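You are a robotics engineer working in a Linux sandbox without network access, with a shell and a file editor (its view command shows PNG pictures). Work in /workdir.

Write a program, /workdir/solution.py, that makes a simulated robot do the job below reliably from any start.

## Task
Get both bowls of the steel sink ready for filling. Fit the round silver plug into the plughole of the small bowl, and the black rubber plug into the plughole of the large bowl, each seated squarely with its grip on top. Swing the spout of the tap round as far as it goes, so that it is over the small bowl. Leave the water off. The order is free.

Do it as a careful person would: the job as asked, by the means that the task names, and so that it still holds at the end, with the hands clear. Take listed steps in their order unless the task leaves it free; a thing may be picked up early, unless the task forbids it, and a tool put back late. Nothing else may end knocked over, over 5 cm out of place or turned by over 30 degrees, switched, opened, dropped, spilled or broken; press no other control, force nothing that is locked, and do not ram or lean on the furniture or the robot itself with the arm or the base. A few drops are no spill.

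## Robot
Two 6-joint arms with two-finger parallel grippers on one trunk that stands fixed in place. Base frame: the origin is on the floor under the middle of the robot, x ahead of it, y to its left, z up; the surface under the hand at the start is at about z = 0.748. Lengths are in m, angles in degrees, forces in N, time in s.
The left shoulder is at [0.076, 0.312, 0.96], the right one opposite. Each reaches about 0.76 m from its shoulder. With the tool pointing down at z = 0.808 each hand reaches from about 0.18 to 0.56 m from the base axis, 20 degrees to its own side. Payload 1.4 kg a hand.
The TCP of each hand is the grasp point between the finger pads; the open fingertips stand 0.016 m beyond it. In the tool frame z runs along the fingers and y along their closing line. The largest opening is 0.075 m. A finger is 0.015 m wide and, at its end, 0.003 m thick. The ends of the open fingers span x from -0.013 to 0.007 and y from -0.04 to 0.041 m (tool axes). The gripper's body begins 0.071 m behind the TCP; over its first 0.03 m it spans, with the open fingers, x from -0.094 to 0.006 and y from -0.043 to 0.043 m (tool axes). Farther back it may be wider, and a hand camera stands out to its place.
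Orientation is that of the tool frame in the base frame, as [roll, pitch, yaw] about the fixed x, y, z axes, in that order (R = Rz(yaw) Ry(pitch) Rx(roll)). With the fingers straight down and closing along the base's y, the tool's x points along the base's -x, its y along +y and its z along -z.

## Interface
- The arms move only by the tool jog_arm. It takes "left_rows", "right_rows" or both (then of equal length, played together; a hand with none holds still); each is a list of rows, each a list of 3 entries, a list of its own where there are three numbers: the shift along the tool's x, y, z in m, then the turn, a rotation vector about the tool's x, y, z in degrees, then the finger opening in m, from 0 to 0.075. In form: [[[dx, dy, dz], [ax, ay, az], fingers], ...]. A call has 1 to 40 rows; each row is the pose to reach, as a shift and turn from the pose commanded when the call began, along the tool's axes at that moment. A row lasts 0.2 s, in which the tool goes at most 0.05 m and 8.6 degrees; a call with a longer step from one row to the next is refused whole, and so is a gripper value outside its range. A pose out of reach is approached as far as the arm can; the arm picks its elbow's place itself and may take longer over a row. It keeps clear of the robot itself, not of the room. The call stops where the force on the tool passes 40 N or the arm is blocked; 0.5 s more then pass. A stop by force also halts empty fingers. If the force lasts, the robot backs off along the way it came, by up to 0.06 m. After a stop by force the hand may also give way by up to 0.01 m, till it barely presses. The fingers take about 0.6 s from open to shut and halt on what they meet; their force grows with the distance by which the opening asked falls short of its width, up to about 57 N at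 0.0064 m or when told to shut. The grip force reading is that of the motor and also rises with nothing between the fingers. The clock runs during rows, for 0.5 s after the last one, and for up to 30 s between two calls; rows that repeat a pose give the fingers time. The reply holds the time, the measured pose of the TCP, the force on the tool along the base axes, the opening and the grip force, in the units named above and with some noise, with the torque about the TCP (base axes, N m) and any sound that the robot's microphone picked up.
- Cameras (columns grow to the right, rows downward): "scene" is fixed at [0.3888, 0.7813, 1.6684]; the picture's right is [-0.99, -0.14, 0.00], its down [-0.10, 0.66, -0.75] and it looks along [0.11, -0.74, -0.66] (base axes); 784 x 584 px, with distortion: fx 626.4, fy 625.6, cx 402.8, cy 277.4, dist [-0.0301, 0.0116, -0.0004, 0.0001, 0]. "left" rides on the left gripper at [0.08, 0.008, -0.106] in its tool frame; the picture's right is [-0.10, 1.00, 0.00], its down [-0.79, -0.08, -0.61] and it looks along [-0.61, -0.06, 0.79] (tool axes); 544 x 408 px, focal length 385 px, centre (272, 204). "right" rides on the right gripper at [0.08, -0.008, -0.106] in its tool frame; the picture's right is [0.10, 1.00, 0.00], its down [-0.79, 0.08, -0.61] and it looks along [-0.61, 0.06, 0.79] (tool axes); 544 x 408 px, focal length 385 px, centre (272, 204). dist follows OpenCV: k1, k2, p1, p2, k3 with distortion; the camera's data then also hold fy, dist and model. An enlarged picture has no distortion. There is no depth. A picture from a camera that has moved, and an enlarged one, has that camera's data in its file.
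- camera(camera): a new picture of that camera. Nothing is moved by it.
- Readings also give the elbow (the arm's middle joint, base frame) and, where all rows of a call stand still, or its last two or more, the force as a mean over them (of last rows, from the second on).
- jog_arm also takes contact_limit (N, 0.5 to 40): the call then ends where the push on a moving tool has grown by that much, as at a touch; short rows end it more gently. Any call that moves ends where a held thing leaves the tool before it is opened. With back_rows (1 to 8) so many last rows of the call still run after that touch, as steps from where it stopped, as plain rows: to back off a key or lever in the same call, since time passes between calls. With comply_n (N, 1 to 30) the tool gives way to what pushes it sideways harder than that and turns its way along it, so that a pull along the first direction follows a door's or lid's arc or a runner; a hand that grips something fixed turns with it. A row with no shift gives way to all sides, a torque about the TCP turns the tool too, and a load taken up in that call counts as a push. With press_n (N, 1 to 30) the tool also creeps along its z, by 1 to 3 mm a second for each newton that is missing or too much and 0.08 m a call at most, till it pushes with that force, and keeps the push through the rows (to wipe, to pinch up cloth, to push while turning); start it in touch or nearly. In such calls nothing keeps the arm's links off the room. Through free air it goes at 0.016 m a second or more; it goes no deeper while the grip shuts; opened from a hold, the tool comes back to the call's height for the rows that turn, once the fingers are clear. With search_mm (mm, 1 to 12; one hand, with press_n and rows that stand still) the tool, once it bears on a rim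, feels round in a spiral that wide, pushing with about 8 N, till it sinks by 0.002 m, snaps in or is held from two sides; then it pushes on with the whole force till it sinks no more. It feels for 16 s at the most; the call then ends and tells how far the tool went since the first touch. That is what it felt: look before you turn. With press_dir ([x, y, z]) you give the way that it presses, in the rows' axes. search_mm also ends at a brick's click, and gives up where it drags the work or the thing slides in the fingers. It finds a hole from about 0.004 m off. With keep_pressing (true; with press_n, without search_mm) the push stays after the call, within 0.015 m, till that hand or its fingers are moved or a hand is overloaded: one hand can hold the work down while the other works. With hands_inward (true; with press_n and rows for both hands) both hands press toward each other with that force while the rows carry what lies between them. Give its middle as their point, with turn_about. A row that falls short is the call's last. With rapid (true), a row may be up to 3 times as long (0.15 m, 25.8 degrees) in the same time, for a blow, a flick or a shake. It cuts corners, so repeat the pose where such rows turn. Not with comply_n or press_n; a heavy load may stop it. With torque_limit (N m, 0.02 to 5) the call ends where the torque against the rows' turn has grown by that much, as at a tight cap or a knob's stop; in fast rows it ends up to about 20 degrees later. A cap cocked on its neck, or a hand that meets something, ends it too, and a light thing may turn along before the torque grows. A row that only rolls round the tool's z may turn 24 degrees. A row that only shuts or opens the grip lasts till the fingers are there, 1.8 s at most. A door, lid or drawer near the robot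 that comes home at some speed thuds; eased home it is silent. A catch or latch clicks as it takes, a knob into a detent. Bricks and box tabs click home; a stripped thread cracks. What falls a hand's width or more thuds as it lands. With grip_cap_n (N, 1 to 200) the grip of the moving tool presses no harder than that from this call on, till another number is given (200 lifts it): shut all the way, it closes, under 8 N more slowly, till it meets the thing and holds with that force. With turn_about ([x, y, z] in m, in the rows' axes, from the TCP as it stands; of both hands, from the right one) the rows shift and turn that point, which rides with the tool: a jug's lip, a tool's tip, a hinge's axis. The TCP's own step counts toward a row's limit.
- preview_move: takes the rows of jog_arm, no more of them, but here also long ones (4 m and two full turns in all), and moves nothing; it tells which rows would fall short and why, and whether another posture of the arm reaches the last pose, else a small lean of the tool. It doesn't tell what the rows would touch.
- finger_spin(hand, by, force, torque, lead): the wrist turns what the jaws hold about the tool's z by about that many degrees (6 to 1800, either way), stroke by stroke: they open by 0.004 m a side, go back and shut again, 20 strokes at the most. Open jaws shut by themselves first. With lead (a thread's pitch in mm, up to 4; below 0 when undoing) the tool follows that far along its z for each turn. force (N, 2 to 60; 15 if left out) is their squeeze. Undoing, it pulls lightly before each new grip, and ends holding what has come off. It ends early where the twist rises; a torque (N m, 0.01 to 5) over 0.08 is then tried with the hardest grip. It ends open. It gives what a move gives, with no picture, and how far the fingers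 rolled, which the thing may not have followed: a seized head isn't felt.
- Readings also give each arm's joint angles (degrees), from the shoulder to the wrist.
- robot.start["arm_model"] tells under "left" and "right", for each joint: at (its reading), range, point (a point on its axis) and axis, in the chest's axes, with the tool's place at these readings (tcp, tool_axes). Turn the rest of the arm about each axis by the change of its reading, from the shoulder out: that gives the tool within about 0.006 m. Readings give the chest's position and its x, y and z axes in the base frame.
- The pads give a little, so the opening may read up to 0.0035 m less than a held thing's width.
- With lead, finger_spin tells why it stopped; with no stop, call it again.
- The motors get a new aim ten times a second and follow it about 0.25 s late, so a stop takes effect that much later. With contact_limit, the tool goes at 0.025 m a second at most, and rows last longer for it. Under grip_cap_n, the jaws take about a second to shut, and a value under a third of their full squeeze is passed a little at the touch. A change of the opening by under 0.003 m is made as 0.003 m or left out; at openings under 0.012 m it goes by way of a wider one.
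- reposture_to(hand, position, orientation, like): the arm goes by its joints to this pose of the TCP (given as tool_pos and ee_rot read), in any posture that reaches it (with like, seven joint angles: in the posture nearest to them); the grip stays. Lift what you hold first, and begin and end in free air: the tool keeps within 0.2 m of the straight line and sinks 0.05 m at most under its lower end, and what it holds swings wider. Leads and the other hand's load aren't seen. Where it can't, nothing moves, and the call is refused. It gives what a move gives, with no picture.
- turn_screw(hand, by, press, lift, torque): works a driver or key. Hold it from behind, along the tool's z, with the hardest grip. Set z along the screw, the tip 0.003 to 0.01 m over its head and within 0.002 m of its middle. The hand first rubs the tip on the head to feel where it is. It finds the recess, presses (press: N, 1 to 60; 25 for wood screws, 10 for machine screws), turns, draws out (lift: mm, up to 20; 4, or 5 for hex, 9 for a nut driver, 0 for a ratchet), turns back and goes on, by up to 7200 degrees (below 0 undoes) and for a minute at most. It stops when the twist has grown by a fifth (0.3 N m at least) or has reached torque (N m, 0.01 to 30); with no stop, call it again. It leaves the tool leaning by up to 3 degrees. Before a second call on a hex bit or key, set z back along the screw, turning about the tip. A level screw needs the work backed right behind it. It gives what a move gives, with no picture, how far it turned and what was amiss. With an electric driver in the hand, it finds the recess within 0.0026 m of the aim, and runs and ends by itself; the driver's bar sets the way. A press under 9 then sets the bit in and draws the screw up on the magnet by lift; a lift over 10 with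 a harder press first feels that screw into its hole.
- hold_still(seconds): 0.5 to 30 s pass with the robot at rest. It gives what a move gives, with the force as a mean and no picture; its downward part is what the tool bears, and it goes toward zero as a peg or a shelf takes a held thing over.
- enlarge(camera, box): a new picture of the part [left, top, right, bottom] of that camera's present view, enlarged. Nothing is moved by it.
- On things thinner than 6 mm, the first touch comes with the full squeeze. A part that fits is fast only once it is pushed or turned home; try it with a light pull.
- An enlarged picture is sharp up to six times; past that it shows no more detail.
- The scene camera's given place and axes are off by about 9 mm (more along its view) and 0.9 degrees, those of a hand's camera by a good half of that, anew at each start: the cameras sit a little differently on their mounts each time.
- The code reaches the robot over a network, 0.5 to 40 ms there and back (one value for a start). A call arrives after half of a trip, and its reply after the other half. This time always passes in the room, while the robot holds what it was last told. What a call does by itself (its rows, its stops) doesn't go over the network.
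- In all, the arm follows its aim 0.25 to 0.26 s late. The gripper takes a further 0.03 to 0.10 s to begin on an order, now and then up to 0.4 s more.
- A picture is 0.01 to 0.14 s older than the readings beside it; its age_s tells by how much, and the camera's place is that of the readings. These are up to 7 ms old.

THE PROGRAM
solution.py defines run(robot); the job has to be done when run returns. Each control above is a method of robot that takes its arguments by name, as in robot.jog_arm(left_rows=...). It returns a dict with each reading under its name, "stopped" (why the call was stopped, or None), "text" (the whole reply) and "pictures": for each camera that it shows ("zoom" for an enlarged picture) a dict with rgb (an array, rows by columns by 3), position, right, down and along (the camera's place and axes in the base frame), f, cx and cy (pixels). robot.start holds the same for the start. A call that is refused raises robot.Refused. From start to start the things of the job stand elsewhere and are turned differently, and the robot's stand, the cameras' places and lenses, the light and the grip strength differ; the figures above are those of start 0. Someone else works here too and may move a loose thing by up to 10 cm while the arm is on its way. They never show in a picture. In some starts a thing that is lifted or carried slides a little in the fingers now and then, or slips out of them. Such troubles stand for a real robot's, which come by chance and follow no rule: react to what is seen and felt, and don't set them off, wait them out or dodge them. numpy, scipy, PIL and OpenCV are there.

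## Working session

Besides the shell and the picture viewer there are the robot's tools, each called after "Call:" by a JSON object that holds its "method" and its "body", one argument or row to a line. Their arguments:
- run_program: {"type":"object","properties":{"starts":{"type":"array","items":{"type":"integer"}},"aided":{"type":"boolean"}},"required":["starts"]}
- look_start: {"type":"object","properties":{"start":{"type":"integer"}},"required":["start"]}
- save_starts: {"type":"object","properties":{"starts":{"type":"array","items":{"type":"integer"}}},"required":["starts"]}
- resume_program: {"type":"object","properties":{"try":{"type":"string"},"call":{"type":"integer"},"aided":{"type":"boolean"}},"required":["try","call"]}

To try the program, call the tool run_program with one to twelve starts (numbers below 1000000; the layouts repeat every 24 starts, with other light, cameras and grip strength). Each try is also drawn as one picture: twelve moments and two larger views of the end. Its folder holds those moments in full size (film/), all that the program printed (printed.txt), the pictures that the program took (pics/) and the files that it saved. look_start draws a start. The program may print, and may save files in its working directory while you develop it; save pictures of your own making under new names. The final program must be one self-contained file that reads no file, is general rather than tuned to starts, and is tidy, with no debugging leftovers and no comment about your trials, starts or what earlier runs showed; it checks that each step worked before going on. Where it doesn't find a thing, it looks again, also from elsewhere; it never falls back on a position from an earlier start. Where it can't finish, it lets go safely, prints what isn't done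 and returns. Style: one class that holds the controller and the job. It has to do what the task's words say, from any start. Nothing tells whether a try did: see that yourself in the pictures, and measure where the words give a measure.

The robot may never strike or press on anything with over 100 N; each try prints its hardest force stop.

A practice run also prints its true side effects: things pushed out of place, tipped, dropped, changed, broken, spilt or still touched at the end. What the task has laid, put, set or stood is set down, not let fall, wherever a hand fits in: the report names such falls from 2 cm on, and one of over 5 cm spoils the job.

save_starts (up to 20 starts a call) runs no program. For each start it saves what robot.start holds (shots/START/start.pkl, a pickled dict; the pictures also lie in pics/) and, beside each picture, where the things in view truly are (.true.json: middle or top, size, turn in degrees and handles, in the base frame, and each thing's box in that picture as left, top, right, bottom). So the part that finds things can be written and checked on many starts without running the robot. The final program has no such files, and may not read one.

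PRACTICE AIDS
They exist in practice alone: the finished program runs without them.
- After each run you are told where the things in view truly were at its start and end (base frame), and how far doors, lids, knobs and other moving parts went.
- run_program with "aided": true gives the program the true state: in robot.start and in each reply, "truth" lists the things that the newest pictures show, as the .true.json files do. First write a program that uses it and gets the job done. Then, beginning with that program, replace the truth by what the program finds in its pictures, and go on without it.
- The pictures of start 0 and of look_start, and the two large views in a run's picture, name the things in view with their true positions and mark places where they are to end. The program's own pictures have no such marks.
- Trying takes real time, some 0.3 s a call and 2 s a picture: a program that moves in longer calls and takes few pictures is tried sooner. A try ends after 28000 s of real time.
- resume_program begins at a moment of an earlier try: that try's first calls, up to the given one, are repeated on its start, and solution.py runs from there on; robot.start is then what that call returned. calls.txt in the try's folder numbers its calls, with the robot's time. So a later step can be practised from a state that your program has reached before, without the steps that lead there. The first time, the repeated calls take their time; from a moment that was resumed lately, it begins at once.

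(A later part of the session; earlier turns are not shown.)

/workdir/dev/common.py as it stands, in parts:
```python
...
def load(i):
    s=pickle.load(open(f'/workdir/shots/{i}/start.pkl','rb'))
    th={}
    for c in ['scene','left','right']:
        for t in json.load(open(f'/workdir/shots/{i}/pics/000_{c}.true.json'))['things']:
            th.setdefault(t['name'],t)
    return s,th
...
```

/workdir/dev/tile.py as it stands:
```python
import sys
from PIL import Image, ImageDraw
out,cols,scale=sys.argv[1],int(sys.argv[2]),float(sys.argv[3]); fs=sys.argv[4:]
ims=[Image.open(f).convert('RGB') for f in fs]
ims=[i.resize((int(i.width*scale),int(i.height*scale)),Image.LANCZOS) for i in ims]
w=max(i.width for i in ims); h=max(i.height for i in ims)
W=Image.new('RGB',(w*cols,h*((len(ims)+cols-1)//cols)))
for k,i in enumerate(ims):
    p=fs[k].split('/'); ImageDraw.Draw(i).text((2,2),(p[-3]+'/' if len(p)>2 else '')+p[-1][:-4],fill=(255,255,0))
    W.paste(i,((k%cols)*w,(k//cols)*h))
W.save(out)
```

View /workdir/start0/pics/000_scene.png

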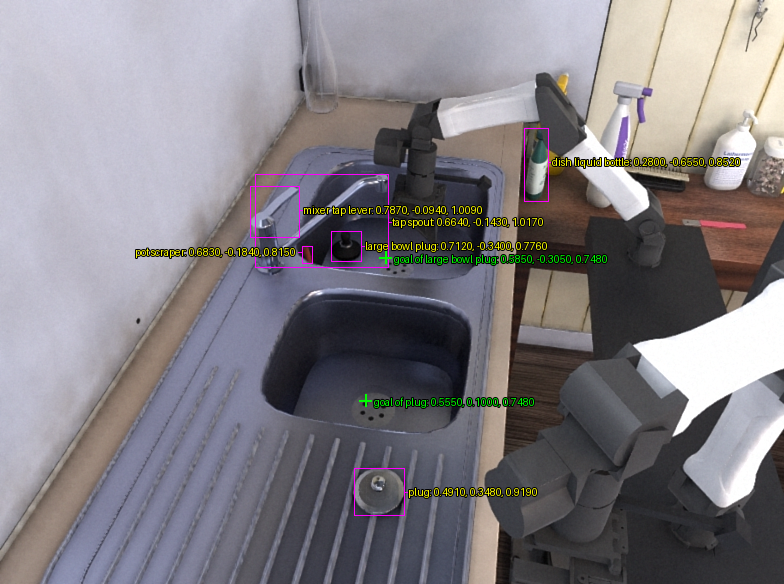

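```bash
cd /workdir; python - <<'E'
import sys; sys.path.insert(0,'dev')
from common import *
for i in range(24):
    s,th=load(i); o=np.array(th['large bowl plughole']['top'])
    print(i,o[:2],'S',(np.array(th['plug']['centre'])-o).round(3),'B',(np.array(th['large bowl plug']['centre'])-o).round(3),'cam',np.round(s['pictures']['scene']['position'],2),'L',np.round(s['left_tool_pos'],2),'R',np.round(s['right_tool_pos'],2))
print(th)
E
ls runs/005_start0 runs/005_start0/pics | head -60; cat runs/006_start15/printed.txt | sed -n 4,40p | cut -c1-80
```

```text
0 [ 0.585 -0.305] S [-0.094  0.653  0.171] B [ 0.127 -0.035  0.028] cam [0.39 0.78 1.67] L [0.24 0.46 1.03] R [ 0.5  -0.3   0.88]
1 [ 0.585 -0.305] S [-0.184  0.607  0.171] B [ 0.108 -0.053  0.028] cam [0.42 0.72 1.75] L [0.24 0.46 1.03] R [ 0.5  -0.3   0.88]
2 [ 0.585 -0.305] S [0.024 0.693 0.171] B [0.001 0.024 0.028] cam [0.07 0.54 1.72] L [0.24 0.46 1.03] R [ 0.5  -0.3   0.87]
3 [ 0.635 -0.305] S [-0.132  0.739  0.171] B [0.072 0.03  0.028] cam [ 0.82 -0.65  1.55] L [0.27 0.46 0.89] R [ 0.31 -0.3   0.88]
4 [ 0.635 -0.255] S [-0.105  0.681  0.171] B [ 0.047 -0.046  0.028] cam [ 0.57 -0.65  1.66] L [0.33 0.53 0.89] R [ 0.31 -0.3   0.88]
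5 [ 0.585 -0.355] S [-0.094  0.672  0.171] B [0.011 0.026 0.028] cam [ 0.45 -0.56  1.76] L [0.24 0.46 1.03] R [ 0.5  -0.3   0.87]
6 [ 0.585 -0.255] S [-0.035  0.588  0.171] B [ 0.051 -0.017  0.028] cam [0.05 0.61 1.64] L [0.27 0.46 0.87] R [ 0.5  -0.3   0.87]
7 [ 0.585 -0.305] S [-0.056  0.645  0.171] B [ 0.061 -0.028  0.028] cam [0.54 0.71 1.7 ] L [0.24 0.46 1.03] R [ 0.5  -0.3   0.87]
8 [ 0.585 -0.405] S [-0.105  0.83   0.171] B [0.04  0.024 0.028] cam [0.28 0.9  1.99] L [0.29 0.43 1.03] R [ 0.23 -0.46  1.03]
9 [ 0.585 -0.205] S [-0.162  0.647  0.171] B [0.062 0.027 0.028] cam [0.36 0.64 1.72] L [0.25 0.48 0.88] R [ 0.5  -0.3   0.87]
10 [ 0.635 -0.255] S [-0.161  0.599  0.171] B [ 0.03  -0.028  0.028] cam [0.48 0.84 1.65] L [0.34 0.53 0.89] R [ 0.31 -0.3   0.88]
11 [ 0.635 -0.355] S [-0.132  0.609  0.171] B [ 0.129 -0.003  0.028] cam [0.64 0.77 2.01] L [0.31 0.3  0.88] R [ 0.31 -0.3   0.88]
12 [ 0.635 -0.155] S [-0.136  0.635  0.171] B [0.055 0.014 0.028] cam [0.38 0.84 1.62] L [0.29 0.57 0.89] R [ 0.31 -0.3   0.88]
13 [ 0.635 -0.305] S [-0.035  0.625  0.171] B [ 0.082 -0.047  0.028] cam [ 0.79 -0.58  1.72] L [0.31 0.3  0.88] R [ 0.31 -0.3   0.88]
14 [ 0.585 -0.255] S [-0.147  0.788  0.171] B [-0.009  0.015  0.028] cam [0.   0.59 1.75] L [0.49 0.2  0.87] R [ 0.5  -0.3   0.87]
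15 [ 0.585 -0.305] S [-0.073  0.623  0.171] B [ 0.066 -0.087  0.028] cam [0.6  0.62 1.78] L [0.24 0.46 1.03] R [ 0.5  -0.3   0.87]
16 [ 0.585 -0.305] S [-0.111  0.698  0.171] B [0.022 0.001 0.028] cam [0.65 0.6  1.76] L [0.24 0.46 1.03] R [ 0.5  -0.3   0.87]
17 [ 0.585 -0.405] S [-0.083  0.721  0.171] B [0.052 0.042 0.028] cam [ 0.78 -0.56  1.73] L [0.3  0.3  1.03] R [ 0.24 -0.46  1.03]
18 [ 0.585 -0.305] S [-0.084  0.676  0.171] B [-0.01   0.036  0.028] cam [0.5  0.95 1.96] L [0.24 0.46 1.03] R [ 0.5  -0.3   0.87]
19 [ 0.585 -0.305] S [-0.054  0.604  0.171] B [0.113 0.01  0.028] cam [0.31 0.82 2.07] L [0.24 0.46 1.03] R [ 0.5  -0.3   0.87]
20 [ 0.585 -0.305] S [-0.112  0.69   0.171] B [ 0.114 -0.064  0.028] cam [0.12 0.85 2.01] L [0.24 0.46 1.03] R [ 0.5  -0.3   0.88]
21 [ 0.585 -0.305] S [-0.027  0.6    0.171] B [-0.015  0.033  0.028] cam [0.06 0.82 1.99] L [0.24 0.46 1.03] R [ 0.5  -0.3   0.87]
22 [ 0.635 -0.305] S [-0.125  0.772  0.171] B [ 0.034 -0.023  0.028] cam [0.08 0.68 1.67] L [0.27 0.46 0.88] R [ 0.31 -0.3   0.88]
23 [ 0.585 -0.355] S [-0.01   0.639  0.171] B [ 0.04  -0.025  0.028] cam [ 0.49 -0.62  1.77] L [0.24 0.46 1.03] R [ 0.5  -0.3   0.87]
{'plug': {'name': 'plug', 'centre': [0.575, 0.284, 0.919], 'size': [0.068, 0.068, 0.027], 'yaw': -134.0, 'tilt': 0, 'foot_top_z': [0.906, 0.933], 'handles': [[0.575, 0.284, 0.928]], 'box': [392, 157, 422, 179]}, 'small bowl plughole': {'name': 'small bowl plughole', 'top': [0.555, 0.05, 0.748], 'size': [0.024, 0.024], 'yaw': -90.0}, 'large bowl plug': {'name': 'large bowl plug', 'centre': [0.625, -0.38, 0.776], 'size': [0.071, 0.071, 0.056], 'yaw': 134.0, 'tilt': 0, 'foot_top_z': [0.748, 0.804], 'box': [442, 464, 481, 506]}, 'large bowl plughole': {'name': 'large bowl plughole', 'top': [0.585, -0.355, 0.748], 'size':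 [0.024, 0.024], 'yaw': -90.0}, 'tap spout': {'name': 'tap spout', 'centre': [0.664, -0.193, 1.017], 'handles': [[0.678, -0.186, 1.013]], 'moves': 'turns', 'axis': [0.0, 0.0, -1.0], 'pivot': [0.792, -0.135, 0.903], 'now': 50.0, 'shut_open': [0.0, 115.0], 'box': [436, 303, 559, 344]}, 'pot scraper': {'name': 'pot scraper', 'centre': [0.683, -0.234, 0.815], 'size': [0.04, 0.148, 0.137], 'yaw': -90.0, 'tilt': 3, 'foot_top_z': [0.742, 0.888], 'box': [443, 374, 533, 419]}, 'mixer tap lever': {'name': 'mixer tap lever', 'centre': [0.787, -0.144, 1.009], 'handles': [[0.762, -0.195, 1.03]], 'moves': 'turns', 'axis': [-0.89, 0.45, 0.0], 'pivot': [0.792, -0.135, 1.003], 'now': -0.0, 'shut_open': [0.0, 28.0], 'box': [539, 280, 567, 329]}}
runs/005_start0:
calls.txt
film
film.png
log.pkl
pics
printed.txt
solution.py

runs/005_start0/pics:
000_left.json
000_left.png
000_right.json
000_right.png
000_scene.json
000_scene.png
001_zoom.json
001_zoom.png
003_left.json
003_left.png
005_right.json
005_right.png
008_left.json
008_left.png
010_left.json
010_left.png
011_zoom.json
011_zoom.png
013_left.json
013_left.png
014_zoom.json
014_zoom.png
016_left.json
016_left.png
019_left.json
019_left.png
021_left.json
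021_left.png
023_left.json
023_left.png
027_right.json
027_right.png
029_right.json
029_right.png
031_right.json
031_right.png
033_right.json
033_right.png
035_right.json
035_right.png
038_right.json
038_right.png
040_right.json
040_right.png
042_right.json
042_right.png
044_right.json
044_right.png
046_right.json
046_right.png
[0.  0.5 0.  0.  0.  0. ] [ 0.25 -0.28 -0.2   0.38 -0.3   0.23] [-0.4, 0.9, 1.4]
[0. 1. 0. 0. 0. 0.] [ 0.18  0.33 -0.34  0.31 -0.18  0.16] [-0.9, 0.8, 1.5] 
[0.  1.5 0.  0.  0.  0. ] [ 0.13  0.54 -0.04  0.1  -0.2   0.2 ] [0.4, 0.0, 1.8] 
[0. 2. 0. 0. 0. 0.] [ 0.1   1.23  0.27  0.01 -0.19  0.18] [1.9, -0.3, 2.0] 
[0. 3. 0. 0. 0. 0.] [ 0.16  2.6  -0.15  0.34 -0.23  0.23] [-4.2, -0.7, -0.9] 
[0.  2.5 0.  0.  0.  0. ] [ 0.18  2.41 -0.45  0.34 -0.19  0.16] [4.9, 0.7, 1.3] 
[0. 2. 0. 0. 0. 0.] [ 0.18  2.45 -0.41  0.15 -0.19  0.16] [4.9, 0.3, 1.3] 
[0.  1.5 0.  0.  0.  0. ] [ 0.07  2.49 -0.44  0.16  0.01  0.15] [6.9, 0.6, 0.1] 
[0. 1. 0. 0. 0. 0.] [ 0.06  2.16 -0.32  0.16  0.02  0.14] [5.8, -0.2, -1.4] 
[0.  0.5 0.  0.  0.  0. ] [ 0.1   1.46  0.02 -0.08  0.    0.18] [5.7, 0.2, 0.4] 
[0. 0. 0. 0. 0. 0.] [ 0.08  0.58  0.78 -0.46  0.02  0.16] [4.4, 1.1, 0.2] 
[-0. -1. -0. -0. -0. -0.] [ 0.11 -0.06  0.21  0.15  0.05  0.1 ] [-5.1, -0.7, -3.
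[-0. -2. -0. -0. -0. -0.] [ 0.13 -1.04  0.05  0.19 -0.05  0.12] [0.3, -0.9, -1.2
[-0. -1. -0. -0. -0. -0.] [ 0.09 -0.96 -0.13  0.29  0.07  0.09] [-3.6, -0.3, -1.
[0. 0. 0. 0. 0. 0.] [ 0.14 -0.71 -0.03  0.14 -0.1   0.22] [-5.9, 1.3, 0.1] 
[0. 3. 0. 0. 0. 0.] [ 0.12  2.44 -0.09  0.14  0.03  0.1 ] [1.1, 0.3, 1.0] 
[-0. -2. -0. -0. -0. -0.] [ 0.24 -1.13  0.12  0.11 -0.1   0.22] [0.7, 0.7, -1.3]
[0. 0. 0. 0. 0. 0.] [ 0.27 -0.74 -0.    0.14 -0.17  0.15] [2.5, 0.2, 1.7] 
[0.  0.  0.5 0.  0.  0. ] [ 0.15 -0.8   0.64 -0.24 -0.06  0.14] [-0.7, 0.0, 1.4]
[0. 0. 1. 0. 0. 0.] [ 0.16 -0.79  0.98 -0.19 -0.07  0.15] [3.0, -0.4, 2.0] 
[0.  0.  1.5 0.  0.  0. ] [ 0.1  -0.65  1.09  0.05 -0.05  0.09] [-2.4, 0.3, 1.7]
[0. 0. 2. 0. 0. 0.] [ 0.1  -0.32  1.45  0.27 -0.09  0.18] [-2.8, -0.3, 0.2] 
[0. 0. 3. 0. 0. 0.] [ 0.11 -0.34  2.3   0.24 -0.1   0.18] [1.5, 0.2, 0.7] 
[0.  0.  2.5 0.  0.  0. ] [ 0.11 -0.34  2.3   0.24 -0.1   0.18] [-1.7, 0.1, 0.6]
[0. 0. 2. 0. 0. 0.] [ 0.05 -0.42  2.3   0.12 -0.08  0.13] [-5.7, 0.0, -1.1] 
[0.  0.  1.5 0.  0.  0. ] [ 0.13 -0.37  1.84  0.03 -0.11  0.21] [-4.4, 0.3, -0.6
[0. 0. 1. 0. 0. 0.] [ 0.12 -0.25  1.21  0.13 -0.06  0.1 ] [-4.9, -0.1, -1.0] 
[0.  0.  0.5 0.  0.  0. ] [ 0.13 -0.25  0.8   0.04 -0.06  0.12] [-4.3, 0.3, -0.9
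[0. 0. 0. 0. 0. 0.] [ 0.08 -0.23  0.41  0.12 -0.08  0.16] [-3.8, 0.2, -1.3] 
[-0. -0. -1. -0. -0. -0.] [ 0.07 -0.16 -0.81  0.27 -0.07  0.15] [-3.6, 0.6, -0.6
[-0. -0. -2. -0. -0. -0.] [ 0.24 -0.27 -1.64  0.11 -0.15  0.14] [3.2, 0.1, 0.6] 
[-0. -0. -1. -0. -0. -0.] [ 0.15 -0.25 -0.17 -0.69 -0.16  0.14] [-6.1, 0.0, -1.1
[0. 0. 0. 0. 0. 0.] [ 0.23 -0.3   0.05 -0.45 -0.15  0.12] [2.0, -0.1, 1.0] 
[0. 0. 3. 0. 0. 0.] [ 0.19 -0.25  2.81 -0.26 -0.09  0.16] [2.3, 0.4, 0.7] 
[-0. -0. -2. -0. -0. -0.] [ 0.24 -0.28 -1.15 -0.37 -0.19  0.22] [-3.7, 0.0, -1.3
[0. 0. 0. 0. 0. 0.] [ 0.03 -0.33  0.05 -0.42 -0.05  0.12] [2.4, -0.4, 1.4] 
[0.5 0.  0.  0.5 0.5 0.5] [ 0.34 -0.34  0.49 -0.25  0.06  0.3 ] [1.7, -0.9, 1.3]
```

```bash
cd /workdir; python dev/tile.py /tmp/t.png 4 0.75 runs/005_start0/pics/003_left.png runs/005_start0/pics/008_left.png runs/005_start0/pics/013_left.png runs/005_start0/pics/019_left.png runs/005_start0/pics/027_right.png runs/005_start0/pics/031_right.png runs/005_start0/pics/038_right.png runs/005_start0/pics/044_right.png shots/3/pics/000_right.png shots/8/pics/000_right.png shots/17/pics/000_left.png shots/14/pics/000_right.png; python - <<'E'
import pickle
for r in ['004','005']:
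  L=pickle.load(open(f'/workdir/runs/{r}_start0/log.pkl','rb'))
  for i,e in enumerate(L):
    h=e['cam']
    if h!='scene': print(r,i,h,e['tag'],e['read'][h+'_tool_pos'],e['read'][h+'_ee_rot'],e['read'][h+'_grip_width'])
E
```

```text
004 0 left up [0.2567, 0.4623, 1.0348] [-179.9, 24.8, -180.0] 0.0749
004 1 right up [0.5185, -0.3027, 1.0248] [-179.9, 24.2, 179.8] 0.0749
004 2 left P [0.4279, 0.3417, 1.066] [-179.6, 25.2, -173.9] 0.0749
004 3 left P [0.4576, 0.3437, 1.0077] [-179.9, 25.5, -173.6] 0.0749
004 4 left P [0.4753, 0.3456, 0.9724] [-179.9, 25.6, -173.6] 0.0749
004 6 left P [0.4486, 0.3427, 1.0158] [-179.9, 24.5, -173.6] 0.0749
004 7 left S [0.5081, 0.1218, 1.0121] [179.8, 25.5, 158.2] 0.0749
004 8 left S [0.5402, 0.1089, 0.9136] [179.8, 25.8, 158.3] 0.0749
004 9 left S [0.5504, 0.1045, 0.8437] [179.8, 25.9, 158.2] 0.0749
004 11 left S [0.5382, 0.1087, 1.0016] [179.8, 24.7, 158.2] 0.0749
004 12 right H [0.5335, -0.3031, 1.0048] [-179.9, 25.8, 179.8] 0.0749
004 13 right H [0.5599, -0.3041, 0.8896] [-179.9, 25.5, 179.8] 0.0749
004 14 right H [0.5732, -0.3037, 0.8314] [-179.9, 25.5, 179.8] 0.0749
004 15 right H [0.5755, -0.3039, 0.8317] [-179.9, 15.7, 179.5] 0.0749
004 16 right B [0.6265, -0.3342, 0.8733] [-179.9, 43.9, 176.6] 0.0749
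004 17 right B [0.6624, -0.3363, 0.8489] [-179.8, 45.0, 176.6] 0.0749
004 18 right B [0.6853, -0.3382, 0.8291] [-179.9, 45.5, 176.6] 0.0749
005 1 left up [0.2561, 0.4623, 1.0345] [-180.0, 24.4, -179.7] 0.0749
005 2 right up [0.5186, -0.3027, 1.0236] [-179.8, 23.9, 179.9] 0.0749
005 3 left P [0.4467, 0.3431, 1.0199] [-180.0, 24.9, -173.9] 0.0749
005 4 left P [0.4427, 0.3464, 0.9485] [179.9, 34.4, -173.8] 0.0749
005 5 left Pz [0.4427, 0.3464, 0.9485] [179.9, 34.4, -173.8] 0.0749
005 6 left P [0.4825, 0.348, 0.9621] [-180.0, 15.2, -173.5] 0.0749
005 7 left Pz [0.4825, 0.348, 0.9621] [-180.0, 15.2, -173.5] 0.0749
005 8 left P [0.4498, 0.3433, 1.0208] [-179.9, 25.1, -173.5] 0.0749
005 9 left fingers [0.4494, 0.3432, 1.02] [-179.9, 24.9, -173.5] 0.0502
005 10 left fingers [0.4493, 0.3431, 1.0199] [-179.9, 24.9, -173.5] 0.0201
005 11 left fingers [0.4493, 0.3431, 1.0199] [-179.9, 24.9, -173.5] 0.0
005 12 right H [0.561, -0.3048, 0.8888] [-179.8, 25.7, 179.8] 0.0749
005 13 right H [0.5569, -0.305, 0.8206] [-179.9, 15.6, 179.5] 0.0749
005 14 right H [0.5571, -0.2757, 0.8206] [-180.0, 15.5, -177.3] 0.0749
005 15 right H [0.5579, -0.3047, 0.8208] [-179.9, 15.6, 179.5] 0.0749
005 16 right H [0.5592, -0.333, 0.8208] [-179.9, 15.6, 176.1] 0.0749
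005 17 right H [0.5594, -0.3047, 0.82] [-180.0, 15.6, 179.3] 0.0749
005 18 right H [0.5357, -0.3042, 0.8082] [179.9, 13.9, 179.3] 0.0749
005 19 right H [0.5601, -0.3047, 0.8252] [179.9, 16.3, 179.3] 0.0749
005 20 right H [0.5763, -0.3049, 0.8206] [179.9, 15.5, 179.3] 0.0749
005 21 right H [0.5552, -0.305, 0.8082] [179.9, 14.0, 179.2] 0.0749
005 22 right H [0.5596, -0.3054, 0.8008] [179.9, 15.7, 179.2] 0.0749
005 23 right H [0.5503, -0.3053, 0.8031] [179.9, 13.4, 179.2] 0.0749
005 24 right B [0.643, -0.3373, 0.801] [180.0, 35.3, 176.7] 0.0749
005 25 right Bz [0.643, -0.3373, 0.801] [180.0, 35.3, 176.7] 0.0749
005 26 right B [0.6749, -0.34, 0.8054] [-179.8, 45.7, 176.7] 0.0749
005 27 right Bz [0.6749, -0.34, 0.8054] [-179.8, 45.7, 176.7] 0.0749
```

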